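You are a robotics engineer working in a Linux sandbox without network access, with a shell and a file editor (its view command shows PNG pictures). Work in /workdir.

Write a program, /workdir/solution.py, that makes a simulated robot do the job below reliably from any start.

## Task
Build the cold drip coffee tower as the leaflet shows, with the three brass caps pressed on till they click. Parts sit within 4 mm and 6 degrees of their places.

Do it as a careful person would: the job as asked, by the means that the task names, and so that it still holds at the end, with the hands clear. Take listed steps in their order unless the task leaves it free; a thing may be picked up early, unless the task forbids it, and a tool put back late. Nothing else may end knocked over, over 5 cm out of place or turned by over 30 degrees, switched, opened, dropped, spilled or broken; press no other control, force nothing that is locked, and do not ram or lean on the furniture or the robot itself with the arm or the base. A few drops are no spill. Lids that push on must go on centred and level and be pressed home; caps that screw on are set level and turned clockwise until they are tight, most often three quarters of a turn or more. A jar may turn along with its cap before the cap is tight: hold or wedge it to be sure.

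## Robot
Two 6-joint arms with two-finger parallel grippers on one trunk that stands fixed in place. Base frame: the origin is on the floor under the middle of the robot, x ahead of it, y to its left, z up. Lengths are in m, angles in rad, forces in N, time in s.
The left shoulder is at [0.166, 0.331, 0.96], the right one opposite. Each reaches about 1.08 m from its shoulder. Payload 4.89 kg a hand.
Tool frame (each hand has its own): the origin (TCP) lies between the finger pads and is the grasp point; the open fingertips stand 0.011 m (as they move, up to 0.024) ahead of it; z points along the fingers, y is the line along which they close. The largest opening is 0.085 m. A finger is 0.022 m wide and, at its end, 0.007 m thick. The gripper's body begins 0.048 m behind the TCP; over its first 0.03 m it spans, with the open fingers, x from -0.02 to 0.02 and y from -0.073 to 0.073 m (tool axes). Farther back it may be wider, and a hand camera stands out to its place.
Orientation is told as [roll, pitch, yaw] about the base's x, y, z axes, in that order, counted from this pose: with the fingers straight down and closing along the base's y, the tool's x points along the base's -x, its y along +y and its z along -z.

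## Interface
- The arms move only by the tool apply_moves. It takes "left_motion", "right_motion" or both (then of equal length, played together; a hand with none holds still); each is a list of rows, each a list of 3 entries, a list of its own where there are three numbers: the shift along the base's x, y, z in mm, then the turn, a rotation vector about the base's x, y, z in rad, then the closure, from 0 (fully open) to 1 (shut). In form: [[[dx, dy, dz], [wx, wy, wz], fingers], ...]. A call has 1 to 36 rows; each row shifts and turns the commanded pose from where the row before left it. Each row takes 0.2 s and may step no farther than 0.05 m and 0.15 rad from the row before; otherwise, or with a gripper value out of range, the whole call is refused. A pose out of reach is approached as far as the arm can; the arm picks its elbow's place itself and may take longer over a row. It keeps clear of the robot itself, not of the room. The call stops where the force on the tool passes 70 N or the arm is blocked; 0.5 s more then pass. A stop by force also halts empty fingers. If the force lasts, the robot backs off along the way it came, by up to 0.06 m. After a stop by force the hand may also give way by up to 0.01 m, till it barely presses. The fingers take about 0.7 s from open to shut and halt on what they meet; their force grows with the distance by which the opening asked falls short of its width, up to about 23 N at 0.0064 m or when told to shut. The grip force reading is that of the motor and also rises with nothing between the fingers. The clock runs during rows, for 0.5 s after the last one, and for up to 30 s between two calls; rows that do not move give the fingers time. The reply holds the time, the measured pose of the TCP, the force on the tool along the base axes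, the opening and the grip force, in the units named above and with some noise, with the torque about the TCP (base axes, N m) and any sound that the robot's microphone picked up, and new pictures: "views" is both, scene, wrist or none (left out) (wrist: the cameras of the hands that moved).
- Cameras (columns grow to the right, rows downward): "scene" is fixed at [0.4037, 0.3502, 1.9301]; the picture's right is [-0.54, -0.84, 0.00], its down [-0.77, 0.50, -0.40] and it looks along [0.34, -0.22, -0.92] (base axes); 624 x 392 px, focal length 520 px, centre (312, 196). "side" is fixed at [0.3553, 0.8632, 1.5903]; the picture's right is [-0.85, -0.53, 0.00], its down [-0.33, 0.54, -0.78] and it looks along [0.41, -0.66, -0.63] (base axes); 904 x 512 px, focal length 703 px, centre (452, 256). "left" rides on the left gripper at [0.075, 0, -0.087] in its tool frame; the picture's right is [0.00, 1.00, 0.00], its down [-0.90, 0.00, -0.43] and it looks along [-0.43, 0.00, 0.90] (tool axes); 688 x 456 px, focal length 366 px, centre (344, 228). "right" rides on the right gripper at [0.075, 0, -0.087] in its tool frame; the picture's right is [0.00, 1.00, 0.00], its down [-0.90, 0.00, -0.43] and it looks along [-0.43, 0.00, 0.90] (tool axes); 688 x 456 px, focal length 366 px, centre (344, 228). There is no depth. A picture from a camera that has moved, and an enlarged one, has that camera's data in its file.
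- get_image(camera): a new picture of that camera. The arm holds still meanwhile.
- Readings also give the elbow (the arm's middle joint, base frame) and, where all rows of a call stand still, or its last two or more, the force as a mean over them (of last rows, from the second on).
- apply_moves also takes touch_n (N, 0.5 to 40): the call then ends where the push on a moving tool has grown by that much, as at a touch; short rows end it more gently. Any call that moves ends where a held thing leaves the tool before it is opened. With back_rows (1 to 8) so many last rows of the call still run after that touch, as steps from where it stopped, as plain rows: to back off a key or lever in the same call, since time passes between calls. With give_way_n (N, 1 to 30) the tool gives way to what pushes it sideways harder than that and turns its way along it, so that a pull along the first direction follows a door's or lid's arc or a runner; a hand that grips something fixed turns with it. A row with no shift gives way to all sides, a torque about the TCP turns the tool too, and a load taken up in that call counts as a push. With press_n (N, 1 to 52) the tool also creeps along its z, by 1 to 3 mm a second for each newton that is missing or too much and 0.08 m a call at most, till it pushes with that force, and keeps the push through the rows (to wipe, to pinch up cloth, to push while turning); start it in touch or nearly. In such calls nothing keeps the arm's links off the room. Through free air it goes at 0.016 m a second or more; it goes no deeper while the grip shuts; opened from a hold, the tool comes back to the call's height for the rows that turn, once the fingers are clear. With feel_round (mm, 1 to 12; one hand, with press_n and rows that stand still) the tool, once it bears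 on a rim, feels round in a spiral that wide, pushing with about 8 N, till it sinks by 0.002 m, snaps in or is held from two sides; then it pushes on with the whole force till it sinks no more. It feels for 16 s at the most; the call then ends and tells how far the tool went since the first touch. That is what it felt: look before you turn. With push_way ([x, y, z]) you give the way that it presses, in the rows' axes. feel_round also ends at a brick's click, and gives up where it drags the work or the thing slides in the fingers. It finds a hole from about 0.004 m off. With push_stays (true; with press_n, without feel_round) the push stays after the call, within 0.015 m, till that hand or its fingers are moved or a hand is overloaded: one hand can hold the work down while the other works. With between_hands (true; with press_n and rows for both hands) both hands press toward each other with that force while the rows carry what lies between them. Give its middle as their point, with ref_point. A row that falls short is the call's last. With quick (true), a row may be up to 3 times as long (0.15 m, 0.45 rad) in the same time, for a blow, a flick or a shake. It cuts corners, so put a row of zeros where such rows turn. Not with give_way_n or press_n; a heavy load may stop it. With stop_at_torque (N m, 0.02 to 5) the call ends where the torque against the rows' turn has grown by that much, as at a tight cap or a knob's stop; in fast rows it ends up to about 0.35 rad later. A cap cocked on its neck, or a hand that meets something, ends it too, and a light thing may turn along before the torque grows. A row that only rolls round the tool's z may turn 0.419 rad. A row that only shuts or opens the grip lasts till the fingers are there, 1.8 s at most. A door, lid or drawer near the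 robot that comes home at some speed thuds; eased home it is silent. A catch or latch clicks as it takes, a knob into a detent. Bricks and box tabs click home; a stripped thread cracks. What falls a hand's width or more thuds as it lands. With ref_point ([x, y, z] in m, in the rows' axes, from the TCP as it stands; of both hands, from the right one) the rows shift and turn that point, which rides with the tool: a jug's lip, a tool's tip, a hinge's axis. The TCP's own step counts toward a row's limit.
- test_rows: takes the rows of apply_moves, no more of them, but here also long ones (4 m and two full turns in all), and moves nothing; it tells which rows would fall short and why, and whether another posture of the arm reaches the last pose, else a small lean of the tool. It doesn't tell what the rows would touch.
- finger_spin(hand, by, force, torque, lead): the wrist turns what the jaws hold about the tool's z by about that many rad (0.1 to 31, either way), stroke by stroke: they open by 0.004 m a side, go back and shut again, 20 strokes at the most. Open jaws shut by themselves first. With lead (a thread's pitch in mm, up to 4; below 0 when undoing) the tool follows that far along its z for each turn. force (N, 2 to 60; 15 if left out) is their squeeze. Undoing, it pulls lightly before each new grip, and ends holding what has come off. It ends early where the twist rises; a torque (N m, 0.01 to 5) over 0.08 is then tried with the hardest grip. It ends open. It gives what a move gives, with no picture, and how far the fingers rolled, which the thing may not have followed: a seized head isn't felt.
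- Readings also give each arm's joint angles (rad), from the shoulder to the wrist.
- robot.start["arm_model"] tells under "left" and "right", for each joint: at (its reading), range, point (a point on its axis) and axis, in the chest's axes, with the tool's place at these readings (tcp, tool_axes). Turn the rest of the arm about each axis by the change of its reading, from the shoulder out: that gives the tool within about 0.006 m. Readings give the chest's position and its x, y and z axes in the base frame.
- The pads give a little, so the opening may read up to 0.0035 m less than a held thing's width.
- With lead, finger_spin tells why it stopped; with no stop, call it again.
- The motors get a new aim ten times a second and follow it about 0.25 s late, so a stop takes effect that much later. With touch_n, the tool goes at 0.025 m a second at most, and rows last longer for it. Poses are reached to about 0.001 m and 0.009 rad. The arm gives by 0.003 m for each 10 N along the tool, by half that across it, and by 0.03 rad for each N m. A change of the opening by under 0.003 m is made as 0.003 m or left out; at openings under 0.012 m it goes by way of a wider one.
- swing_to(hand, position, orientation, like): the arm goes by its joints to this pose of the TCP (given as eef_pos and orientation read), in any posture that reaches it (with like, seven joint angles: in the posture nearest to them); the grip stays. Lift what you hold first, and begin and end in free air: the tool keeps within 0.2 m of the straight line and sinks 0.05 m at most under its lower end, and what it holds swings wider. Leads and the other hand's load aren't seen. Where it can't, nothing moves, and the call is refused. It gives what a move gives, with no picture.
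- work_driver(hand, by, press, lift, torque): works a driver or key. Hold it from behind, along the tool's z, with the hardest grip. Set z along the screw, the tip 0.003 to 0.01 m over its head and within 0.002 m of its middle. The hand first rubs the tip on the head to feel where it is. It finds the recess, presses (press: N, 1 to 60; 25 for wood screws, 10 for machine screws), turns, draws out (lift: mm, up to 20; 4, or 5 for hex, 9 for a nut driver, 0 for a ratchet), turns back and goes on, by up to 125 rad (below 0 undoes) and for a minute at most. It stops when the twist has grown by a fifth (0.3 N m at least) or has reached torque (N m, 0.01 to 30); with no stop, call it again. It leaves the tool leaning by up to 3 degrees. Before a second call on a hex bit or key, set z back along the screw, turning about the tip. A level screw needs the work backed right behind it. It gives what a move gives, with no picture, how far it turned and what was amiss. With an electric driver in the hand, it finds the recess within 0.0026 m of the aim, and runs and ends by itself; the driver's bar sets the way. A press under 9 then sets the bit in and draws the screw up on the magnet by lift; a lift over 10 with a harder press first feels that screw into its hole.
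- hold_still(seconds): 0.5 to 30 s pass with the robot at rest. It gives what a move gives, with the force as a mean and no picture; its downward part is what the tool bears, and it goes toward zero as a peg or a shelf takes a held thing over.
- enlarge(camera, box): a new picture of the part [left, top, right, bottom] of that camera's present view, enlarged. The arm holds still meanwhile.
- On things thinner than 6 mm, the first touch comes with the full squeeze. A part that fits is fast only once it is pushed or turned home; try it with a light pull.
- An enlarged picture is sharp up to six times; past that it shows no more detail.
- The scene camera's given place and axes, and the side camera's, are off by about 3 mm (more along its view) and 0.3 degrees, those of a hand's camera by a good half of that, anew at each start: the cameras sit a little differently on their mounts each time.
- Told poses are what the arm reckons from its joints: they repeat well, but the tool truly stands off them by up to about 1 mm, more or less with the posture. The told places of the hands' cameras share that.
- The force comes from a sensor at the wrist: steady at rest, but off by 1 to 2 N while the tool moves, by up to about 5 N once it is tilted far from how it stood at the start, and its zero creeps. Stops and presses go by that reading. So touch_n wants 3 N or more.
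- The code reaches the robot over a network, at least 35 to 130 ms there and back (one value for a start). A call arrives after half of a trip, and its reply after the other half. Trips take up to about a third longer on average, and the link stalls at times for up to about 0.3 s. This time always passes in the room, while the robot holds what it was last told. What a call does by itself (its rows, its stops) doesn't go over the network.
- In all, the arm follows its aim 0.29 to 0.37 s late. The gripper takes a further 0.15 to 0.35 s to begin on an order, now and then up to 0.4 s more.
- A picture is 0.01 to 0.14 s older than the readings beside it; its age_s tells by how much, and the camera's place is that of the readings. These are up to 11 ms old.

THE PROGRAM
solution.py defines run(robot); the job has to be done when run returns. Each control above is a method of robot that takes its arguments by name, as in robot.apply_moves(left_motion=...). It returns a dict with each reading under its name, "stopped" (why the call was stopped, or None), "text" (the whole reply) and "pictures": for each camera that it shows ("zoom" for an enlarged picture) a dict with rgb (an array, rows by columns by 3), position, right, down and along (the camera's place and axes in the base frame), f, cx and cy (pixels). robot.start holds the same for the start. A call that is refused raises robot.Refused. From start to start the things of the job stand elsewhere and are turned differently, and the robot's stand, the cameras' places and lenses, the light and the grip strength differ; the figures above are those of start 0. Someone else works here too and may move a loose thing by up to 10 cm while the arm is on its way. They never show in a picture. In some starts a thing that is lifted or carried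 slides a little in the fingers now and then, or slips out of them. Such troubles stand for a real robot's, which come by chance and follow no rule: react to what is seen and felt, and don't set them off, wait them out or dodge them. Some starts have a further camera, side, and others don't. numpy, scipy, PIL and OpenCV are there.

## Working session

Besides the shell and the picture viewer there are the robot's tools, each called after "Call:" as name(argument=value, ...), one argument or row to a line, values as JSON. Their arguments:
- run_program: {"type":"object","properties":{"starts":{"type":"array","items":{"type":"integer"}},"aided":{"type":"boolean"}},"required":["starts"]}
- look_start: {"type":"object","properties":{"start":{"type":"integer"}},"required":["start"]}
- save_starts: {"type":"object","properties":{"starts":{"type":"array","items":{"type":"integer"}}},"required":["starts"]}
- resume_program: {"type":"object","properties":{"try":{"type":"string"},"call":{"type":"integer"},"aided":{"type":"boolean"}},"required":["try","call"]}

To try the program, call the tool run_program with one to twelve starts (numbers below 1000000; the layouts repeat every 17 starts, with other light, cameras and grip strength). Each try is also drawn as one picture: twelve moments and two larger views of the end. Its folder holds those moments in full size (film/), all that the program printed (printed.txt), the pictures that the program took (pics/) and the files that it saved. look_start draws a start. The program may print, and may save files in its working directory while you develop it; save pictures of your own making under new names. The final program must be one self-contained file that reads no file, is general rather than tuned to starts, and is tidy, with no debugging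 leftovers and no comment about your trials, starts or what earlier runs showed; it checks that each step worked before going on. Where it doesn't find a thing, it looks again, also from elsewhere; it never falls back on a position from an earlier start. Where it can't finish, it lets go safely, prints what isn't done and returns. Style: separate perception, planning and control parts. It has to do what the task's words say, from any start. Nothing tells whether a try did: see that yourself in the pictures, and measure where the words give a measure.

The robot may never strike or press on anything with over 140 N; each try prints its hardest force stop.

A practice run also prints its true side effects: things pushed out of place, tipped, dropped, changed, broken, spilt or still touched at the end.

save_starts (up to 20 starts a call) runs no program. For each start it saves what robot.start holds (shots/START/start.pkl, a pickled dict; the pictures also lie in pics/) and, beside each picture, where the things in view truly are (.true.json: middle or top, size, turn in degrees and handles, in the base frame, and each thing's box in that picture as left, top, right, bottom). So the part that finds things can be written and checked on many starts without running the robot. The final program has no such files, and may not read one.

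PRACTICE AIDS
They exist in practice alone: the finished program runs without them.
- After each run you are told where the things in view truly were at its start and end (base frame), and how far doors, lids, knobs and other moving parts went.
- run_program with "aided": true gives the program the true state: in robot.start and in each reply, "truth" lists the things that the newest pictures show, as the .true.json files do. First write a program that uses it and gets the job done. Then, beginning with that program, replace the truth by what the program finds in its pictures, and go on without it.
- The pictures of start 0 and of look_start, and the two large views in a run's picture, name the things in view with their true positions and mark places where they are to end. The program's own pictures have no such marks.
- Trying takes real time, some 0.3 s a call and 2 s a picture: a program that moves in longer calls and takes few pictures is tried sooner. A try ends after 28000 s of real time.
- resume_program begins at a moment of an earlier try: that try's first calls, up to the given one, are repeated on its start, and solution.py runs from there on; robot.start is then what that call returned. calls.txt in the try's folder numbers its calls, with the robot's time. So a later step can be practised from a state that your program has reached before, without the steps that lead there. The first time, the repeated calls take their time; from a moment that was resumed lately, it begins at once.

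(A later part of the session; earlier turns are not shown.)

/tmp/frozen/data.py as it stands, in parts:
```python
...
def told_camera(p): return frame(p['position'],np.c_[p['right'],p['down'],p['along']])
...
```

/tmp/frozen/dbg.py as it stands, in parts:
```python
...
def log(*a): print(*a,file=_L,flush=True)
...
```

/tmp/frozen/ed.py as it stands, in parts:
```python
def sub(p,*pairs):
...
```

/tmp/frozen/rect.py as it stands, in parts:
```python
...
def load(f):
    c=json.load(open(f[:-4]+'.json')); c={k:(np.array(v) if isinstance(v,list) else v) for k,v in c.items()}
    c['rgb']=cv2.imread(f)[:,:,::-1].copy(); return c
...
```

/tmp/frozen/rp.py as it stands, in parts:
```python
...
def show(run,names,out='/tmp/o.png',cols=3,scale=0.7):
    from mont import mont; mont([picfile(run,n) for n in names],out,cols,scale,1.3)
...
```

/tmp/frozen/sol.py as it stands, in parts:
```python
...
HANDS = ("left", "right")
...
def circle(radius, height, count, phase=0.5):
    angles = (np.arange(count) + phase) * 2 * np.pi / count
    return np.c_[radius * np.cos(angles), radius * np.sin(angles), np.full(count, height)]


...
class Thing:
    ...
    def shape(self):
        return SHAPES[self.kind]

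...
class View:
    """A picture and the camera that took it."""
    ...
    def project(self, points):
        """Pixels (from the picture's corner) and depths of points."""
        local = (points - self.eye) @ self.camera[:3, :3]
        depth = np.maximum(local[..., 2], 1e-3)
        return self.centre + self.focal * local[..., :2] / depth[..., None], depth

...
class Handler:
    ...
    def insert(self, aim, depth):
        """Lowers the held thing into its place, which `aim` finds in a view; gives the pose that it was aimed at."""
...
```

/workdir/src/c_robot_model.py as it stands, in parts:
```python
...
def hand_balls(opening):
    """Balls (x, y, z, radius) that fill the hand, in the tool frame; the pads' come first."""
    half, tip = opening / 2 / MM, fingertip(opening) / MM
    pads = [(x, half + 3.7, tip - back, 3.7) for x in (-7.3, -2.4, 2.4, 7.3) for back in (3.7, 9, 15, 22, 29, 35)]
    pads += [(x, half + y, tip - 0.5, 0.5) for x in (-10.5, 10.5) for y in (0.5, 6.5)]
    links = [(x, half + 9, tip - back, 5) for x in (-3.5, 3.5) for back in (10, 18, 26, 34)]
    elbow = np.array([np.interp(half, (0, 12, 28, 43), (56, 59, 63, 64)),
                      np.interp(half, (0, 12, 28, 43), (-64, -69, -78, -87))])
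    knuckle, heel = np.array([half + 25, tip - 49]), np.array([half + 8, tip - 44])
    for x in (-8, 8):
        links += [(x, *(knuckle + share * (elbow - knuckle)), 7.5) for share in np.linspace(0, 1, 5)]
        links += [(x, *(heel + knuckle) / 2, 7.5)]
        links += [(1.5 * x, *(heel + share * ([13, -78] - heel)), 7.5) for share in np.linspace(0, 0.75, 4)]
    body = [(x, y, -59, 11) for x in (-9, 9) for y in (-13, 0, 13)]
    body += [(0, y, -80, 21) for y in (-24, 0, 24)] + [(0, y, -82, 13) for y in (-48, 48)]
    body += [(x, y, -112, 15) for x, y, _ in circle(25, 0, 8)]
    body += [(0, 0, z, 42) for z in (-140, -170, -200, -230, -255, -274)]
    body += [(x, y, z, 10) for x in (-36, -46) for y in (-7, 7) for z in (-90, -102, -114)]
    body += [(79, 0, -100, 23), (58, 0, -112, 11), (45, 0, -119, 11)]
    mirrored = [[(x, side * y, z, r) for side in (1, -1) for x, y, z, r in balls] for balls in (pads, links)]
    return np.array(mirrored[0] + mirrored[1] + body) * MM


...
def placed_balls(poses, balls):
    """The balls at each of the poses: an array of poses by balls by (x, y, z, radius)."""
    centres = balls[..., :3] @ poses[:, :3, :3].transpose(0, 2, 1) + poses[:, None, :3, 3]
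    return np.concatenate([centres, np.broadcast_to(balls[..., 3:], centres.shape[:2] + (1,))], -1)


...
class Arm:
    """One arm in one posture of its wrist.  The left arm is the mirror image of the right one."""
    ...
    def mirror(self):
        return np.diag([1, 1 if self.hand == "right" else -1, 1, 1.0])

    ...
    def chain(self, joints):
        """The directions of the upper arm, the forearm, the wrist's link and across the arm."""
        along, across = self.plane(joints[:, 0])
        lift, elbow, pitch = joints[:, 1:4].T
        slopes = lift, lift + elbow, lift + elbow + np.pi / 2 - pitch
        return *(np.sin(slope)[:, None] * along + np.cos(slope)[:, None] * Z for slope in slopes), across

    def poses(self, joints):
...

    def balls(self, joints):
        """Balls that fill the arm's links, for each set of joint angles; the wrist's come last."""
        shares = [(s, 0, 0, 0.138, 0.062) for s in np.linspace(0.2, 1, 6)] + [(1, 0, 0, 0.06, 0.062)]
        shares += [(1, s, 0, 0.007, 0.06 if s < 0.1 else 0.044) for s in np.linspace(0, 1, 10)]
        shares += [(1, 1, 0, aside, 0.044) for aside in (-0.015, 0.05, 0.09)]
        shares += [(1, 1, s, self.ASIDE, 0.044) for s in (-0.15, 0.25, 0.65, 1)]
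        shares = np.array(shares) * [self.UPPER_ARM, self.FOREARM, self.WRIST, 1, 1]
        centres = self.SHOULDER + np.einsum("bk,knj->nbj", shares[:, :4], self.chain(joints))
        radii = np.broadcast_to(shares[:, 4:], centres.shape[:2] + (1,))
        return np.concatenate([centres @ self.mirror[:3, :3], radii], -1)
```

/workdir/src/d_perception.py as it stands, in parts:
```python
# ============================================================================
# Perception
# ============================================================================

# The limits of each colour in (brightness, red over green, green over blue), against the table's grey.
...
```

```bash
cd /workdir; cat dev/dbg.py dev/rp.py dev/ed.py dev/build.py; cat /tmp/t54.py; ls /tmp/*.py | tr '\n' ' '
```

```text
# ---- development wrapper (never part of the final file)
import time, pickle, traceback, os, re
_L=open('log.txt','w'); _S=dict(n=0,truth=None,t=0,job=None,recs=[],t0=time.time(),c0=time.process_time())
np.set_printoptions(precision=1,suppress=True,linewidth=200)
def log(*a): print(*a,file=_L,flush=True)
_NAMES={'tower base':'base','tower plate':'plate','drip funnel':'funnel','coffee chamber':'chamber','filter sieve':'sieve','drip spreader':'spreader','water globe':'globe','globe stopper':'stopper'}
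def _wrap(cls,name,before=None,after=None):
    f=getattr(cls,name) if cls else globals()[name]
    def g(*a,**k):
        if before: before(*a,**k)
        r=f(*a,**k)
        if after: after(r,*a,**k)
        return r
    setattr(cls,name,g) if cls else globals().__setitem__(name,g)
def _call(r,self,control,**k):
    _S['n']+=1; _S['t']=r.get('t',_S['t'])
    for c,pic in r.get('pictures',{}).items(): _S['truth']=r.get('truth'); _S[c]=_S.get(c,0)+1; pic['name']='%s%d'%(c,_S[c])
    if control in('get_image','enlarge','test_rows'): return
    h='left' if 'left_motion' in k else 'right'
    extra={a:b for a,b in r.items() if not re.match('left|right|chest|t$|text|pictures|stopped|truth',a)}
    if r['stopped'] or extra or 'press_n' in k: log('    #%d t=%.0f'%(_S['n'],_S['t']),{a:b for a,b in k.items() if 'motion' not in a},'|',(r['stopped'] or '').split(';')[0].replace('the force on the tool changed by as much as was asked','touch'),extra,'F',r.get(h+'_force'),'z %.1f'%(r[h+'_eef_pos'][2]/MM))
_wrap(Body,'call',after=_call)
def _true(th):
    T=_S['truth']; T=T['things'] if isinstance(T,dict) else T or []
    c=[t for t in T if _NAMES.get(t['name'],t['name'])==th.kind]
    if not c: return ''
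    t=min(c,key=lambda t:norm(np.array(t['centre'])-th.middle)); 
    return 'err %s tilt %s'%((th.middle-t['centre'])/MM,t['tilt'])
def _show(tag,r,parts,v,others,pivot):
    p=parts[-1]; q=p.moved(r.motion)
    log('     ',tag,v.picture.get('name'),p.kind,len(parts),'d',(carry(r.motion,pivot)-pivot)/MM,'w%.1f'%(norm(turn_between(np.eye(4),r.motion))/DEG),'sup %.2f n %d'%(r.support,r.seen),'lean %.1f'%(lean_of(q.pose)/DEG),_true(q))
    _S['recs'].append(dict(tag=tag,name=v.picture.get('name'),camera=v.camera,blockers=v.blockers,grey=v.grey,parts=[(t.kind,t.pose) for t in parts],others=[(t.kind,t.pose) for t in others],motion=r.motion,truth=_S['truth']))
import sys
def _fit(r,self,freedom,*a,**k):
    who=sys._getframe(2).f_code.co_name
    if who in('grasp','verify','fit_bearers','fit_illusion'): _show(who,r,self.parts,self.views[0],self.others,freedom.pivot)
_wrap(EdgeFitter,'fit',after=_fit)
_wrap(None,'fit_in_hand',after=lambda r,th,tool,v,others,usual: _show('SLID' if r[1] else 'hand',r[0],[th],v,others,th.position))
def _conf(r,th,views,others,*a):
    if sys._getframe(2).f_code.co_name=='pick': _show('pre c%.2f'%r.colour,Fit(r.thing.pose@inverse(th.pose),r.support),[th],views[0],others,th.middle)
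    elif _S['job'].built and r.merit>0.65: log('      sight',th.kind,r.thing.middle/MM,'lean %.0f yaw %.0f sup %.2f col %.2f ov %.2f'%(lean_of(r.thing.pose)/DEG,np.arctan2(*r.thing.pose[1::-1,2])/DEG,r.support,r.colour,r.overlap),_true(r.thing))
_wrap(None,'confirm',after=_conf)
def _tilt(g):
    z=g.hold[:3,2]; x=g.hold[:3,0]; return 'E' if abs(g.hold[2,1])>.9 else round(np.degrees(np.arctan2(-x[2],-z[2])))
def _desc(p): return '+'.join(f'{x.arm.hand[0]}{"F"*x.arm.flipped}{_tilt(x.grip)}/h{x.grip.hold[2,3]/MM:.0f}/{x.cost:.1f}' for x in p) or 'FAIL'
_wrap(None,'plan_transfers',after=lambda r,th,*a,**k: log('  plan',th.kind,th.middle/MM,_desc(r)))
def _step(self,step):
    log('STEP',step.name,'#%d t=%.0f real=%.0f cpu=%.0f'%(_S['n'],_S['t'],time.time()-_S['t0'],time.process_time()-_S['c0']))
    pickle.dump(dict(things=[(t.kind,t.pose,t.placed) for t in self.world.things],built={k:self.world.things.index(v) for k,v in self.built.items() if v in self.world.things},mounts=self.body.mounts,greys=self.body.greys,closures=self.body.closures),open('state%03d.pkl'%_S['n'],'wb'))
    pickle.dump(_S['recs'],open('recs.pkl','wb'))
_wrap(Job,'fit_part',before=_step)
_wrap(Handler,'lower',after=lambda r,self,*a,**k: log('    lowered to %.1f'%(r/MM),'lateral',(self.body.tool(self.load.arm.hand)-a[0])[:2,3]/MM))
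_wrap(Pilot,'look_at',after=lambda r,self,p,*a,**k: log('  look',p.mean(0)/MM,len(p),r and (r.picture['name'],r.eye/MM),self.world.missing()))
_wrap(Body,'set_fingers',after=lambda r,self,h,o: o==0 and log('    shut #%d'%_S['n'],self.opening(h)/MM,self.reading[h+'_grasp_force']))
_wrap(Trouble,'__init__',before=lambda self,*a: log('  !! #%d'%_S['n'],*a))
_wrap(Job,'__init__',after=lambda r,self,robot: _S.update(job=self))
RESUME=None
def _resume(self):
    j=_S['job']; s=pickle.load(open(RESUME,'rb')); self.world.things[:]=[Thing(*t) for t in s['things']]
    j.built.update({k:self.world.things[i] for k,i in s['built'].items()}); self.body.mounts,self.body.greys,self.body.closures=s['mounts'],s['greys'],s['closures']
_run=run
def run(robot):
    if RESUME: Scout.survey=_resume
    try: _run(robot)
    except Exception: traceback.print_exc(limit=-4); traceback.print_exc(file=_L)
    log('END #%d t=%.0f real=%.0f cpu=%.0f'%(_S['n'],_S['t'],time.time()-_S['t0'],time.process_time()-_S['c0']))
    pickle.dump(_S['recs'],open('recs.pkl','wb'))
    print('built',len(_S['job'].built)-1,'t=%.0f'%_S['t'])
"""helpers to replay a run offline"""
from data import *; from viz import draw
import os
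def picfile(run,name):
    import re; c,k=re.match(r'([a-z]+)(\d+)',name).groups()
    fs=sorted(glob.glob(f'/workdir/runs/{run}/pics/*_{c}.png'),key=lambda f:int(os.path.basename(f).split('_')[0])); fs=[f for f in fs if not os.path.basename(f).startswith('000_')]
    return fs[int(k)-1]
def state(run,n):
    s=pickle.load(open(f'/workdir/runs/{run}/state{n:03d}.pkl','rb')); w=World(); w.things=[Thing(*t) for t in s['things']]
    return w,{k:w.things[i] for k,i in s['built'].items()},s
def recs(run): return pickle.load(open(f'/workdir/runs/{run}/recs.pkl','rb'))
def view_of(run,r): return View(load(picfile(run,r['name'])),r['camera'],r['blockers'],r['grey'])
def things(l): return [Thing(*t) for t in l]
def show(run,names,out='/tmp/o.png',cols=3,scale=0.7):
    from mont import mont; mont([picfile(run,n) for n in names],out,cols,scale,1.3)
def run_survey(run):
    f=sorted(glob.glob(f'/workdir/runs/{run}/state*.pkl'))[0]; s=pickle.load(open(f,'rb')); V=[]
    for h in HANDS:
        for k in range(2,6):
            p=load(picfile(run,f'{h}{k}')); cam=told_camera(p); T=cam@inverse(CAMERA_MOUNT)
            V.append(View(p,T@s['mounts'][h],placed_balls(T[None],hand_balls(0.0852))[0][:-3],s['greys'][h]))
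    return V,things(s['things'])
def sub(p,*pairs):
    p='/workdir/'+p; s=open(p).read()
    for a,b in pairs:
        if isinstance(a,tuple):
            i=s.index(a[0]); j=s.index(a[1],i) if a[1] else len(s); s=s[:i]+b+s[j:]
        else:
            assert a in s,(p,a[:70]); s=s.replace(a,b)
    open(p,'w').write(s)
import glob,sys
src=''.join(open(f).read() for f in sorted(glob.glob('/workdir/src/*.py')))
open('/workdir/dev/sol.py','w').write(src)
extra=''.join('\n\n'+open(f).read() for f in sys.argv[1:])
open('/workdir/solution.py','w').write(src.rstrip('\n')+'\n'+extra) if (len(sys.argv)>1 or 'def run(' in src) else None
import sys,time; sys.path.insert(0,'/workdir/dev')
from rp import *
np.set_printoptions(precision=1,suppress=True,linewidth=170)
run='023_start17'; r=[r for r in recs(run) if r['name']=='left45'][0]; v=view_of(run,r); th=things(r['parts'])[0]; O=things(r['others'])
tool=told_camera(v.picture)@inverse(CAMERA_MOUNT); print(carry(inverse(th.pose),tool[:3,3])/MM, np.unique(np.abs(carry(inverse(tool),v.blockers[:48,:3])[:,1]).round(4)))
pivot,closing=carry(tool,Z*10*MM),tool[:3,1]
fr=lambda s,w: Freedom(Freedom.about(tool,(s,.3,s),(.3,w,.3)).twists[[0,2,4,1,3,5]],pivot)
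F=EdgeFitter([th],[v],O,rise=0); ims=[]
for drop in range(0,72,6):
    row=[]
    for sw in (-15,0,15):
        st=twisted(np.eye(4),np.r_[-Z*drop*MM,closing*sw*DEG],pivot); f=F.fit(fr(3.2,3.5),3,1.5*MM,st); q=th.moved(f.motion)
        row.append('%.2f n%d %s l%.0f'%(f.support,f.seen,carry(inverse(q.pose),pivot)/MM,lean_of(q.pose)/DEG)); ims.append((f.support,q.pose))
    print(drop,' | '.join(row))
ims.sort(key=lambda x:-x[0]); cv2.imwrite('/tmp/o.png',np.hstack([draw(v,th.kind,p,O) for _,p in ims[:3]])[...,::-1])
/tmp/a.py /tmp/e.py /tmp/mkcapset.py /tmp/p1.py /tmp/p2.py /tmp/p3.py /tmp/p4.py /tmp/p5.py /tmp/p6.py /tmp/t1.py /tmp/t10.py /tmp/t11.py /tmp/t12.py /tmp/t13.py /tmp/t14.py /tmp/t15.py /tmp/t2.py /tmp/t20.py /tmp/t21.py /tmp/t22.py /tmp/t23.py /tmp/t24.py /tmp/t25.py /tmp/t26.py /tmp/t27.py /tmp/t3.py /tmp/t30.py /tmp/t31.py /tmp/t32.py /tmp/t33.py /tmp/t34.py /tmp/t35.py /tmp/t36.py /tmp/t37.py /tmp/t38.py /tmp/t39.py /tmp/t4.py /tmp/t40.py /tmp/t41.py /tmp/t42.py /tmp/t43.py /tmp/t44.py /tmp/t5.py /tmp/t50.py /tmp/t51.py /tmp/t52.py /tmp/t53.py /tmp/t54.py /tmp/t6.py /tmp/t7.py /tmp/t8.py /tmp/t9.py /tmp/test_press.py 
```

```bash
cd /workdir; grep -n "left4[0-9]" -A1 runs/023_start17/log.txt | cut -c1-220 | head -60; python - <<'E'
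import sys; sys.path.insert(0,'dev')
from rp import *
show('023_start17',['left42','left43','left44','left45','left46','left47'],scale=0.8)
E
```

```text
106:      hand left40 chamber 1 d [-0.2  0.3 -0.3] w0.3 sup 0.67 n 227 lean 0.7 
107:      fit_bearers left40 plate 6 d [0.3 0.1 0. ] w0.0 sup 0.66 n 337 lean 0.0 
108:      fit_bearers left40 plate 1 d [-0.1 -0.1  0. ] w0.0 sup 0.83 n 116 lean 0.0 
109-    #147 t=380 {'touch_n': 5} | stopped in row 28 (left hand): touch {} F [0.6, -1.4, 1.6] z 944.3
--
111:      verify left41 chamber 1 d [-0.6 -0.5  0. ] w0.0 sup 0.74 n 216 lean 0.0 
112-STEP sieve #150 t=385 real=734 cpu=66
--
140:      pre c0.89 left42 short post 1 d [ 0.3 -0.1  0. ] w0.0 sup 0.79 n 0 lean 0.0 
141:      grasp left43 short post 1 d [0.5 0.3 0. ] w0.0 sup 0.73 n 152 lean 0.0 
142-    shut #191 22.4 37.0
143:      fit_illusion left43 short post 1 d [ 0.4  0.1 -0.1] w0.0 sup 0.74 n 152 lean 0.0 
144:      hand left44 short post 1 d [-0.1  0.2 -0.5] w0.2 sup 0.73 n 112 lean 0.2 
145:      SLID left45 short post 1 d [-32.6   4.5 -29.6] w20.8 sup 0.32 n 103 lean 20.8 
146:      fit_bearers left45 spreader 7 d [ 0.  -1.9  0. ] w0.0 sup 0.09 n 89 lean 0.0 
147:      fit_bearers left45 long post 1 d [0. 0. 0.] w0.0 sup 0.00 n 0 lean 0.0 
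148-  !! #195 the tower isn't where it was
149:      hand left46 short post 1 d [ 0.5 -0.5  0. ] w0.3 sup 0.24 n 117 lean 0.2 
150-    #200 t=514 {'touch_n': 5} | stopped in row 16 (left hand): touch {} F [1.3, -3.9, 1.1] z 862.6
--
155:      verify left47 short post 1 d [ 0.3 -1.5  0. ] w0.0 sup 0.06 n 196 lean 0.0 
156:  look [773.3 430.8 824.5] 30 ('left48', array([ 773.3,  503.9, 1030. ])) {}
157:      verify left48 short post 1 d [-0.   0.5  0. ] w0.0 sup 0.04 n 194 lean 0.0 
158-  !! #207 the short post isn't in its place
159:  look [737.7 419.4 752. ] 35 ('left49', array([692.9, 495.9, 996.5])) {'short post': 1}
160-  look [930.7 398.7 752. ] 15 ('left50', array([841.5, 397.7, 995.9])) {'short post': 1}
```

View /tmp/o.png

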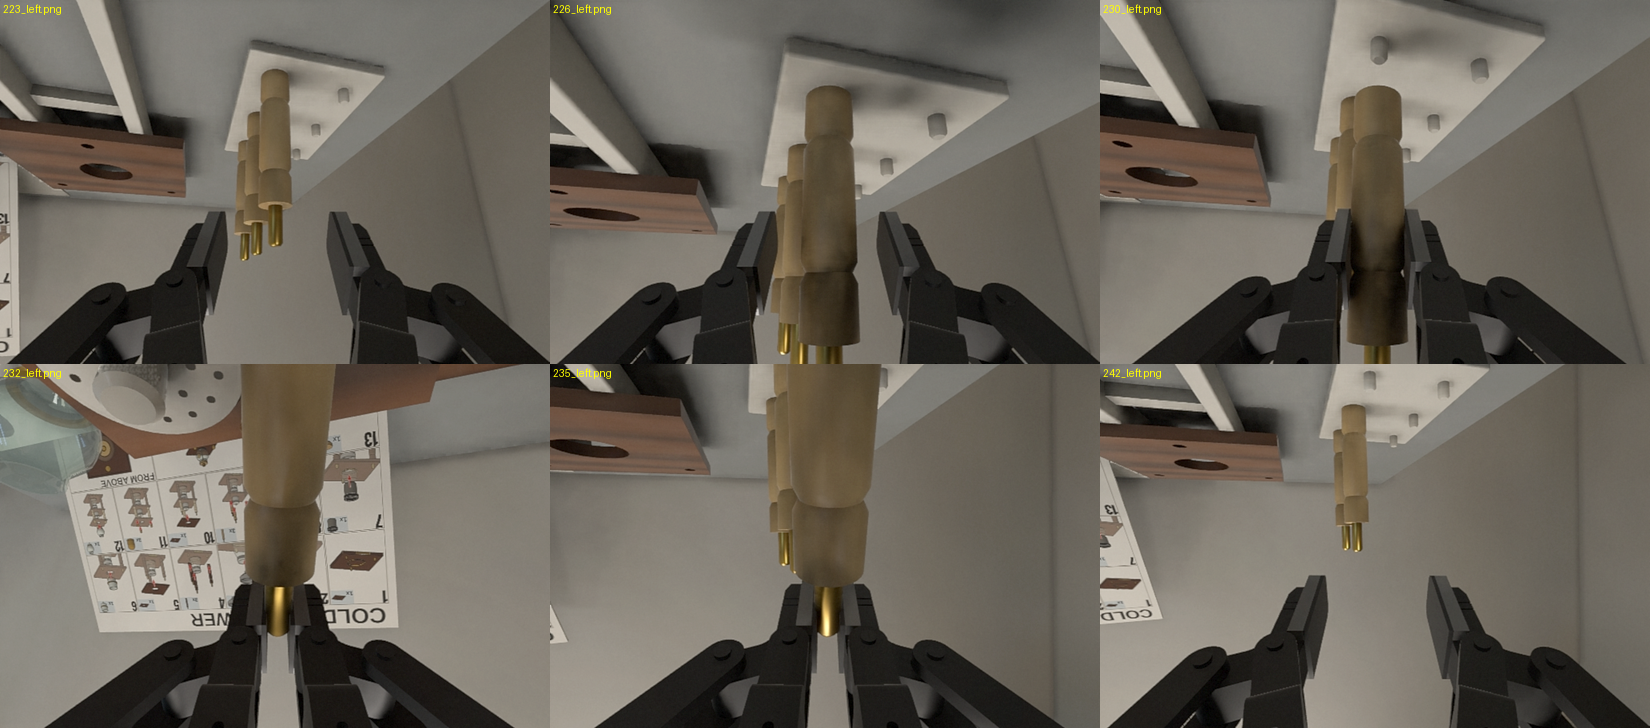

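```bash
cd /workdir; cp -r src /tmp/src_023; python - <<'E'
import sys; sys.path.insert(0,'dev')
from ed import sub
sub('src/c_robot_model.py',
(('''    def balls(self, joints):''','''

# ============================================================================
# Perception''' ) if False else ('''    def balls(self, joints):''',None),
'''    def balls(self, joints):
        """Balls that fill the arm's links, for each set of joint angles; the wrist's come last."""
        rim = circle(0.025, 0, 6)[:, :2]
        shares = [(s, 0, 0, 0.138, 0, 0.062) for s in np.linspace(0.2, 1, 6)] + [(1, 0, 0, 0.06, 0, 0.062)]
        shares += [(1, s, 0, 0.007, 0, 0.06 if s < 0.1 else 0.044) for s in np.linspace(0, 1, 10)]
        shares += [(1, 1, 0, aside, 0, 0.044) for aside in (-0.015, 0.05, 0.09)]
        shares += [(1, 1, up / self.WRIST, -0.036, out, 0.022) for up, out in rim]
        shares += [(1, 1, -0.036 / self.WRIST, self.ASIDE + aside, out, 0.022) for aside, out in rim]
        shares += [(1, 1, s, self.ASIDE, 0, 0.044) for s in (-0.15, 0.25, 0.65, 1)]
        shares = np.array(shares) * [self.UPPER_ARM, self.FOREARM, self.WRIST, 1, 1, 1]
        *_, link, across = chain = self.chain(joints)
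        centres = self.SHOULDER + np.einsum("bk,knj->nbj", shares[:, :5], [*chain, np.cross(across, link)])
        radii = np.broadcast_to(shares[:, 5:], centres.shape[:2] + (1,))
        return np.concatenate([centres @ self.mirror[:3, :3], radii], -1)
'''),
('''    body += [(0, 0, z, 42) for z in (-140, -170, -200, -230, -255, -274)]
''','''    body += [(0, 0, z, 42) for z in (-140, -170, -200, -230, -255, -274)]
    body += [(x, y, -285, 22) for x, y, _ in circle(25, 0, 6)]
'''))
E
tail -c 300 src/c_robot_model.py; head -c 300 src/d_perception.py; python dev/build.py dev/dbg.py; cat dev/data.py | head -60; ls shots/0 shots/0/pics
```

```text
_, link, across = chain = self.chain(joints)
        centres = self.SHOULDER + np.einsum("bk,knj->nbj", shares[:, :5], [*chain, np.cross(across, link)])
        radii = np.broadcast_to(shares[:, 5:], centres.shape[:2] + (1,))
        return np.concatenate([centres @ self.mirror[:3, :3], radii], -1)
# ============================================================================
# Perception
# ============================================================================

# The limits of each colour in (brightness, red over green, green over blue), against the table's grey.
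COLOURS = {
    "grey": import pickle,json,glob
from sol import *
NAMES={'tower base':'base','tower plate':'plate','long post':'long post','short post':'short post','carafe':'carafe','drip funnel':'funnel','coffee chamber':'chamber','filter sieve':'sieve','drip spreader':'spreader','water globe':'globe','globe stopper':'stopper'}
def truth(s):
    out={}
    for f in glob.glob(f'/workdir/shots/{s%17}/pics/*.true.json')+glob.glob(f'/workdir/shots/{s%17+17}/pics/*.true.json'):
        for t in json.load(open(f))['things']:
            if t['name'] in NAMES:
                c=t['centre']; out[(t['name'],tuple(c))]=Thing(NAMES[t['name']],upright((c[0],c[1],t['foot_top_z'][0]),(t['yaw']+0)*DEG))
    return list(out.values())
def told_camera(p): return frame(p['position'],np.c_[p['right'],p['down'],p['along']])
def tool_of(read,hand,pic):
    R=Rotation.from_matrix(told_camera(pic)[:3,:3]@CAMERA_MOUNT[:3,:3].T).as_matrix()
    return frame(read[hand+'_eef_pos'],R)
def survey(s,calib=True):
    run='007' if s<9 else '010'
    log=pickle.load(open(f'/workdir/runs/{run}_start{s}/log.pkl','rb'))
    views={'left':[],'right':[],'scene':[],'zoom':[],'side':[]}
    mount={h:calibrate_mount([View(e['pic'],CAMERA_MOUNT) for e in log if e['cam']==h][:3]) if calib else CAMERA_MOUNT for h in HANDS}
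    for e in log:
        h=e['cam']
        if h in HANDS:
            T=tool_of(e['read'],h,e['pic'])
            v=View(e['pic'],T@mount[h],placed_balls(T[None],hand_balls(0.0852))[0][:-10]); v.tool=T
        else: v=View(e['pic'],told_camera(e['pic']))
        views[h].append(v)
    views['left']=views['left'][1:]; views['right']=views['right'][1:]
    for k in('left','right','scene'):
        g=table_grey(views[k][1:],0.74)
        for v in views[k]: v.grey=g
    return views,mount
from rect import load,save,rect,side
def closeup(f,hand='right',s=0):
    p=load(f); st=pickle.load(open(f'/workdir/shots/{s}/start.pkl','rb')); q=st['pictures'][hand]
    m=calibrate_mount([View(q,CAMERA_MOUNT)]); T=tool_of(st,hand,q)
    fix=inverse(told_camera(q))@T@m
    v=View(p,told_camera(p)@fix); v.pic=dict(p,position=v.eye,right=v.camera[:3,0],down=v.camera[:3,1],along=v.camera[:3,2]); return v
def lying(xy,yaw,r=0.011,h=0.014,z=0.74):
    return upright((xy[0],xy[1],z+r),yaw)@turn(Y*np.pi/2)@frame((0,0,-h))
def on_plane(v,px,z):
    d=v.camera[:3,:3]@np.r_[(np.array(px)-v.centre)/v.focal,1]; return v.eye+d*(z-v.eye[2])/d[2]
shots/0:
pics
start.pkl

shots/0/pics:
000_left.json
000_left.png
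000_left.true.json
000_right.json
000_right.png
000_right.true.json
000_scene.json
000_scene.png
000_scene.true.json
000_side.json
000_side.png
000_side.true.json
```

```bash
cd /workdir; printf '\n\n' >> src/c_robot_model.py; python dev/build.py dev/dbg.py; cat > /tmp/t60.py <<'E'
import sys; sys.path.insert(0,'/workdir/dev')
from rp import *
ims=[]
for s,cam in ((0,'side'),(3,'side'),(5,'scene'),(8,'scene'),(1,'side'),(2,'side'),(4,'side')):
    st=pickle.load(open(f'/workdir/shots/{s}/start.pkl','rb'))
    if cam not in st['pictures']: continue
    p=st['pictures'][cam]; v=View(p,told_camera(p)); k=3
    im=cv2.resize(np.array(p['rgb']),None,fx=k,fy=k,interpolation=cv2.INTER_CUBIC); mask=np.zeros(im.shape[:2],np.uint8)
    for h in HANDS:
        j=np.delete(st[h+'_joint angles'],2)[None]; a=Arm(h)
        B=np.vstack([a.balls(j)[0],placed_balls(a.poses(j),hand_balls(0.0852))[0]])
        for px,d,r in zip(*v.project(B[:,:3]),B[:,3]):
            if d>0.1: cv2.circle(mask,tuple((px*k).astype(int)),int(k*v.focal*r/d),255,-1)
    cs,_=cv2.findContours(mask,cv2.RETR_LIST,cv2.CHAIN_APPROX_NONE); cv2.drawContours(im,cs,-1,(255,0,0),1)
    ims.append(cv2.resize(im,(900,520),interpolation=cv2.INTER_AREA))
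ims=ims[:4]
cv2.imwrite('/tmp/o.png',np.vstack([np.hstack(ims[:2]),np.hstack(ims[2:4])])[...,::-1])
E
python /tmp/t60.py
```

```text
(no output)
```

View /tmp/o.png

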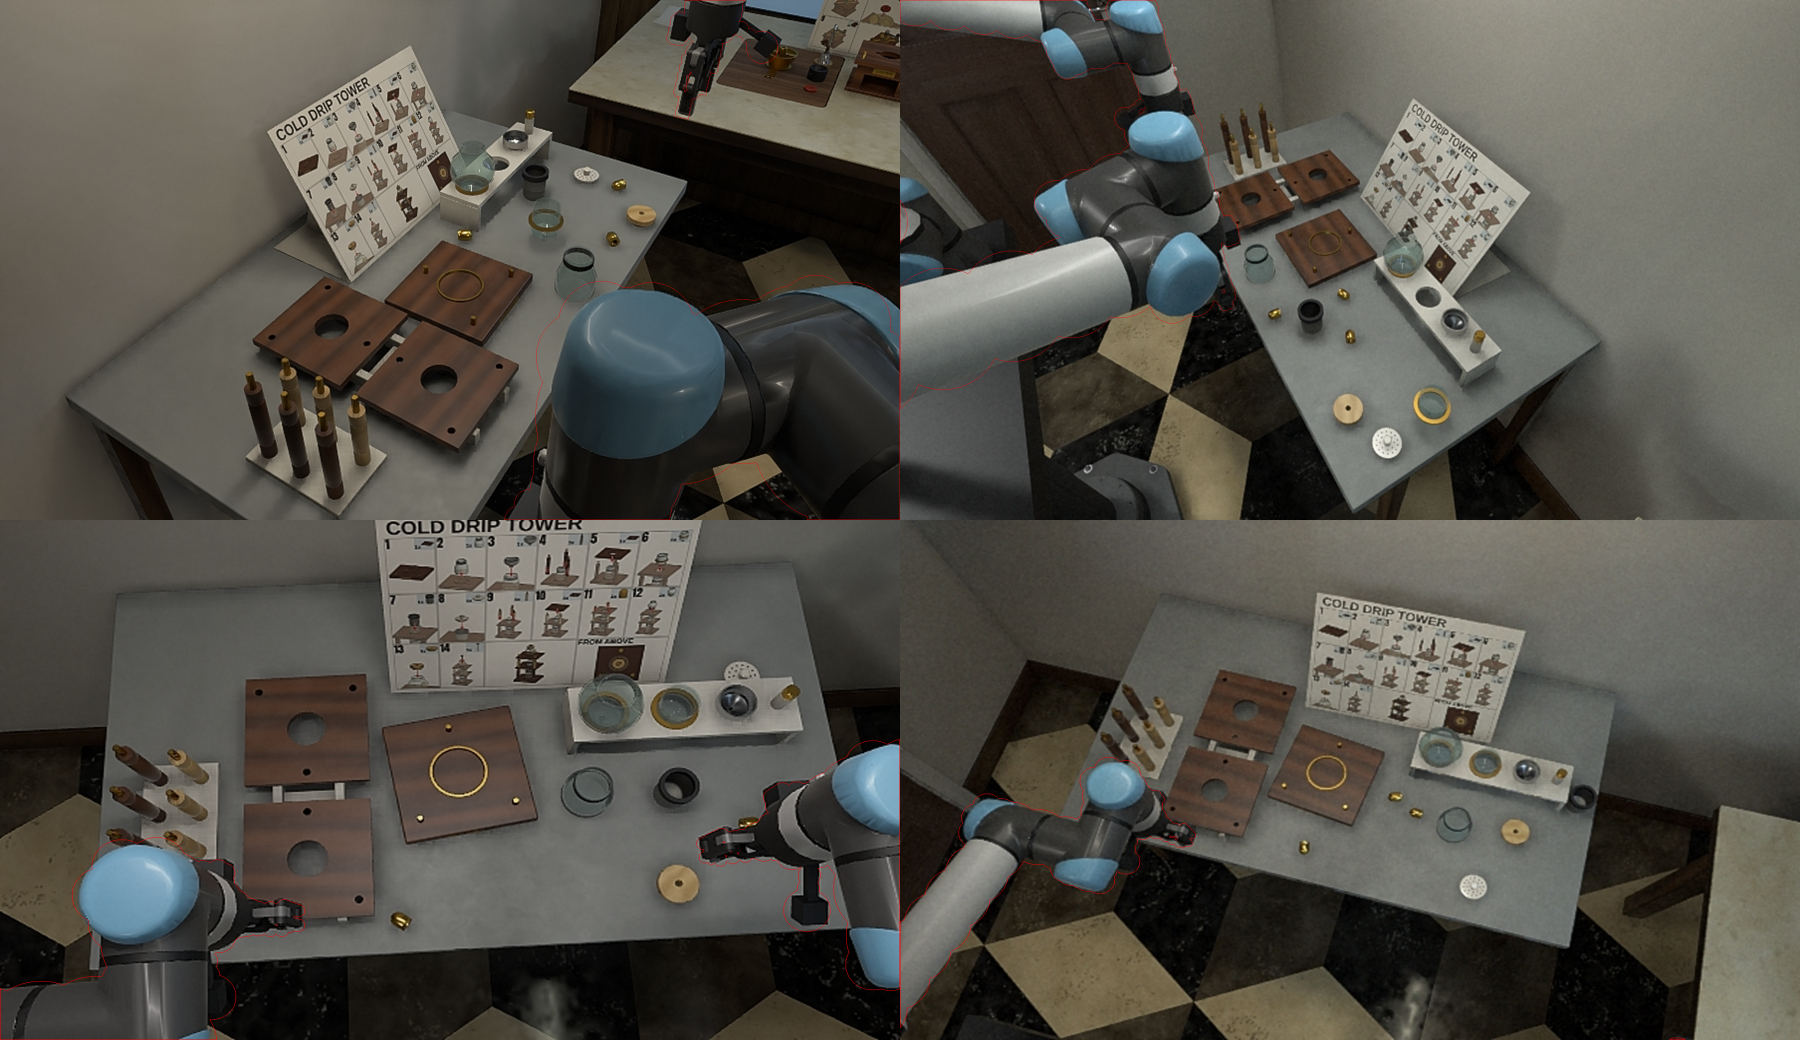

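```bash
cd /workdir; sed -i 's/ims.append(cv2.resize(im,(900,520),interpolation=cv2.INTER_AREA))/ims.append(im)/; s/^cv2.imwrite.*/a=ims[1][:1000,250:1150]; b=ims[3][450:1176,0:900]; b=np.vstack([b,np.zeros((1000-len(b),900,3),np.uint8)]); cv2.imwrite("\/tmp\/o.png",np.hstack([a,b])[...,::-1])/; s/(255,0,0),1)/(255,0,0),2)/' /tmp/t60.py; python /tmp/t60.py
```

```text
(no output)
```

View /tmp/o.png

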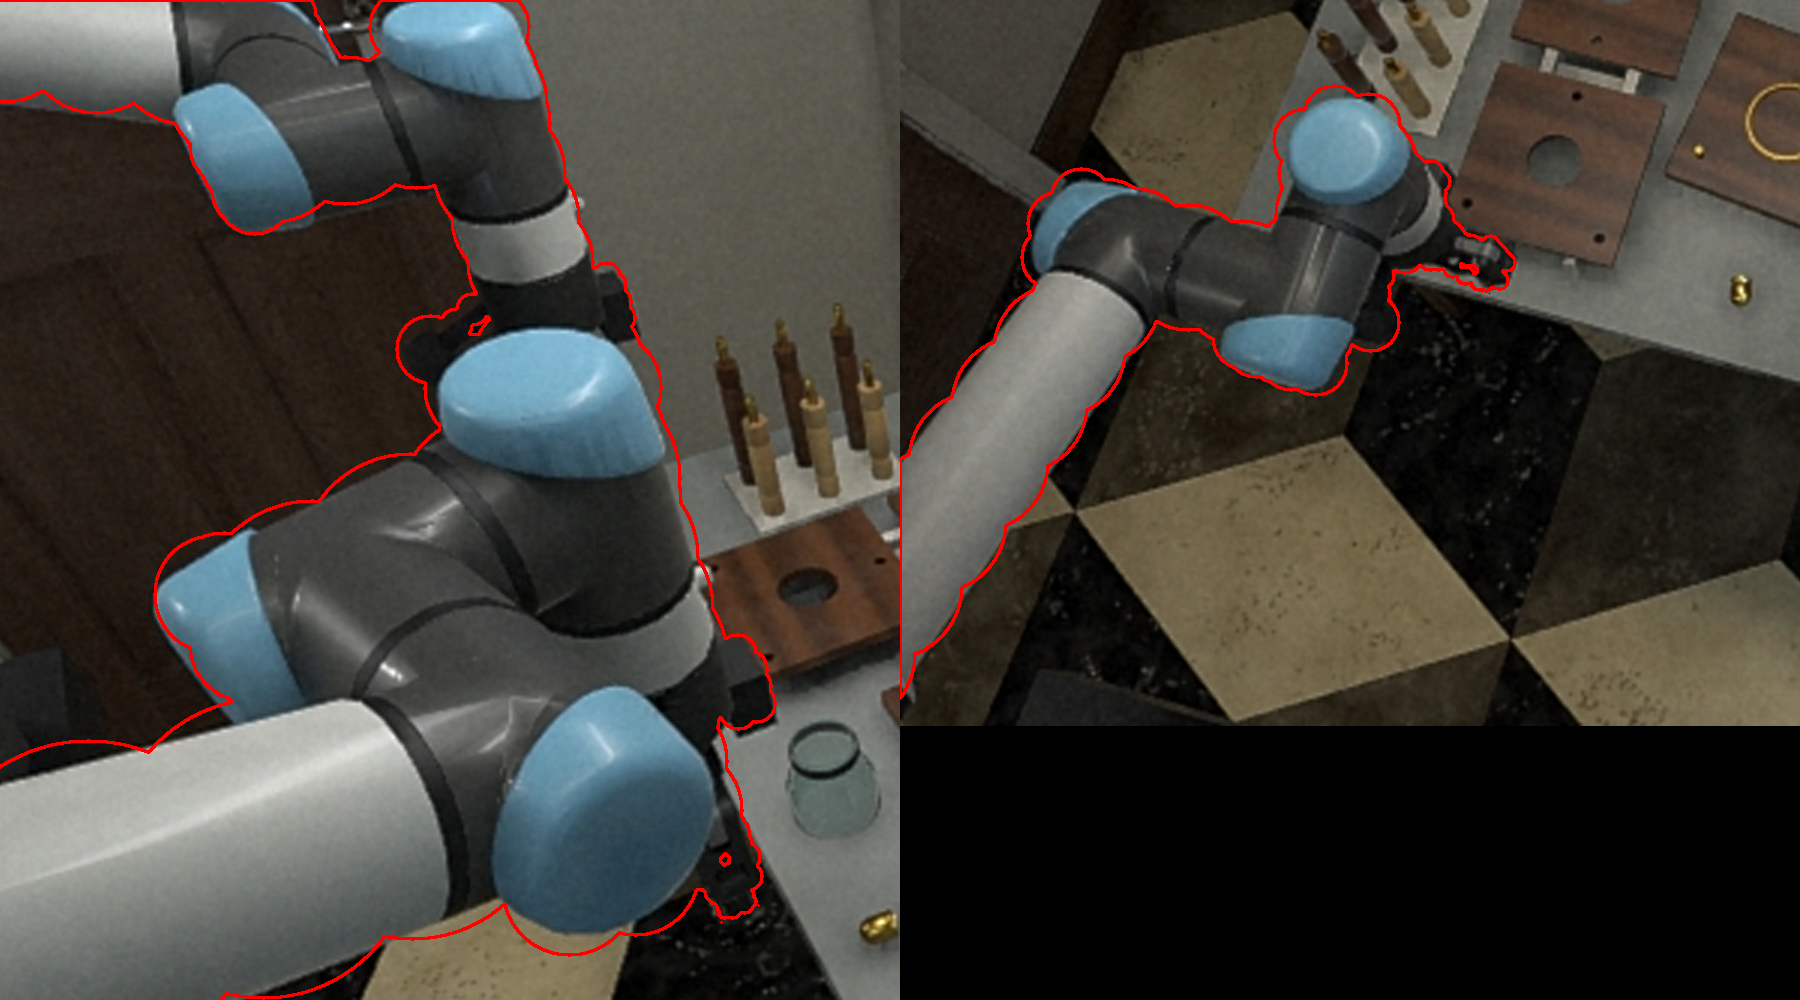

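```bash
cd /workdir; cat > /tmp/t61.py <<'E'
import re,glob,collections,numpy as np
R=collections.defaultdict(list)
for f in sorted(glob.glob('runs/02[0-3]_*/log.txt')):
    usual=None
    for l in open(f):
        m=re.match(r'\s+(fit_illusion|hand|SLID) (\w+) (.+?) 1 d (\[.*?\]) w(\S+) sup (\S+) n (\d+)',l)
        if not m: continue
        tag,name,kind,d,w,s,n=m.groups(); s=float(s)
        if tag=='fit_illusion': usual=s; continue
        R[kind].append(s/usual)
        if tag=='SLID' or s/usual<0.75: print(f[5:-8],tag,name,kind,d,w,'sup',s,'usual',usual,'n',n)
        if tag=='SLID': usual=s
for k,v in R.items(): print(k,len(v),np.percentile(v,[0,2,10,50]).round(2))
E
python /tmp/t61.py
```

```text
020_start8 hand left30 spreader [ 0.4 -0.   0.6] 0.0 sup 0.59 usual 0.81 n 91
021_start1 hand right33 spreader [0.  0.  0.3] 0.0 sup 0.53 usual 0.75 n 106
021_start10 SLID left56 plate [ 0.4  0.2 -7. ] 0.9 sup 0.93 usual 0.94 n 59
021_start3 SLID left9 carafe [ 0.7  0.1 -4. ] 0.9 sup 0.58 usual 0.56 n 267
021_start4 SLID left14 long post [ 0.  -0.1 -8.8] 0.1 sup 0.75 usual 0.8 n 139Traceback (most recent call last):
  File "/tmp/t61.py", line 10, in <module>
    R[kind].append(s/usual)
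                   ~^~~~~~
ZeroDivisionError: float division by zero
```

```bash
cd /workdir; sed -i 's/usual=s; continue/usual=s+1e-3; continue/' /tmp/t61.py; python /tmp/t61.py
```

```text
020_start8 hand left30 spreader [ 0.4 -0.   0.6] 0.0 sup 0.59 usual 0.811 n 91
021_start1 hand right33 spreader [0.  0.  0.3] 0.0 sup 0.53 usual 0.751 n 106
021_start10 SLID left56 plate [ 0.4  0.2 -7. ] 0.9 sup 0.93 usual 0.941 n 59
021_start3 SLID left9 carafe [ 0.7  0.1 -4. ] 0.9 sup 0.58 usual 0.561 n 267
021_start4 SLID left14 long post [ 0.  -0.1 -8.8] 0.1 sup 0.75 usual 0.801 n 139
021_start5 SLID left60 plate [ 0.3 -1.1 -1. ] 14.9 sup 0.49 usual 0.751 n 60
021_start5 SLID left66 plate [ 0.4 -0.7 -3.7] 15.1 sup 0.37 usual 0.821 n 62
021_start5 SLID left72 plate [ 0.2 -1.2 -2.8] 15.1 sup 0.42 usual 0.831 n 62
021_start5 SLID left88 cap [ 0.2 -0.1  0.3] 1.5 sup 0.73 usual 0.851 n 38
022_start14 SLID left45 short post [-3.4  0.4 -2.7] 2.4 sup 0.72 usual 0.741 n 113
022_start15 SLID left65 plate [ 1.3 -0.9 -0.4] 1.7 sup 0.97 usual 0.971 n 70
022_start2 SLID left45 plate [-0.4 -0.8  0.2] 0.5 sup 0.78 usual 0.911 n 54
022_start5 SLID left50 short post [-1.8  0.1 -3.2] 1.1 sup 0.82 usual 0.801 n 112
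022_start5 SLID left55 plate [-0.1 -0.8 -5.5] 0.4 sup 0.91 usual 0.961 n 55
022_start5 SLID left61 plate [ 1.1 -1.  -0.2] 0.6 sup 0.95 usual 0.871 n 60
023_start17 hand left35 plate [-0.1 -0.4 -0.4] 0.0 sup 0.62 usual 0.961 n 52
023_start17 SLID left45 short post [-32.6   4.5 -29.6] 20.8 sup 0.32 usual 0.741 n 103
023_start19 SLID right30 spreader [0.5 0.1 3.1] 1.9 sup 0.83 usual 0.861 n 79
023_start19 SLID right36 cap [-2.3 -0.1  0.1] 1.5 sup 0.21 usual 0.271 n 37
023_start19 hand right41 cap [ 0.2  0.1 -0.8] 0.1 sup 0.6 usual 0.841 n 48
023_start21 SLID right9 funnel [ 1.5 -0.   0.3] 2.4 sup 0.54 usual 0.531 n 200
023_start21 SLID left34 short post [ 0.3  0.1 -3.4] 0.3 sup 0.72 usual 0.731 n 112
023_start21 SLID left35 short post [-0.2  0.1 -2.4] 0.3 sup 0.72 usual 0.72 n 115
023_start21 SLID left51 plate [-0.4 -1.1 -0.9] 0.6 sup 0.84 usual 0.891 n 60
023_start22 SLID left60 plate [ 1.   1.1 -0.3] 0.7 sup 0.97 usual 0.911 n 59
023_start23 SLID left56 cap [ 0.1 -0.  -3.2] 1.4 sup 0.66 usual 0.841 n 73
023_start24 SLID right42 plate [ 0.9 -0.3 -7.2] 0.3 sup 0.79 usual 0.911 n 61
023_start26 SLID left61 plate [-0.3 -1.3 -0.4] 0.8 sup 0.84 usual 0.881 n 65
023_start27 SLID left60 cap [-3.6  0.6  0.7] 9.6 sup 0.58 usual 0.731 n 38
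023_start28 SLID left57 plate [ 0.7  0.2 -4.3] 0.5 sup 0.86 usual 0.931 n 59
carafe 64 [0.82 0.86 0.89 0.95]
funnel 64 [0.75 0.77 0.85 0.96]
cap 217 [0.71 0.77 0.84 0.97]
long post 190 [0.86 0.88 0.91 0.98]
plate 168 [0.45 0.7  0.9  0.99]
chamber 63 [0.8  0.84 0.87 0.93]
sieve 61 [0.84 0.85 0.95 1.04]
spreader 64 [0.71 0.74 0.81 0.91]
short post 171 [0.43 0.86 0.92 1.  ]
globe 52 [0.9  0.9  0.95 1.02]
stopper 55 [0.82 0.86 0.9  0.95]
needle 49 [0.9  0.91 1.01 1.15]
```

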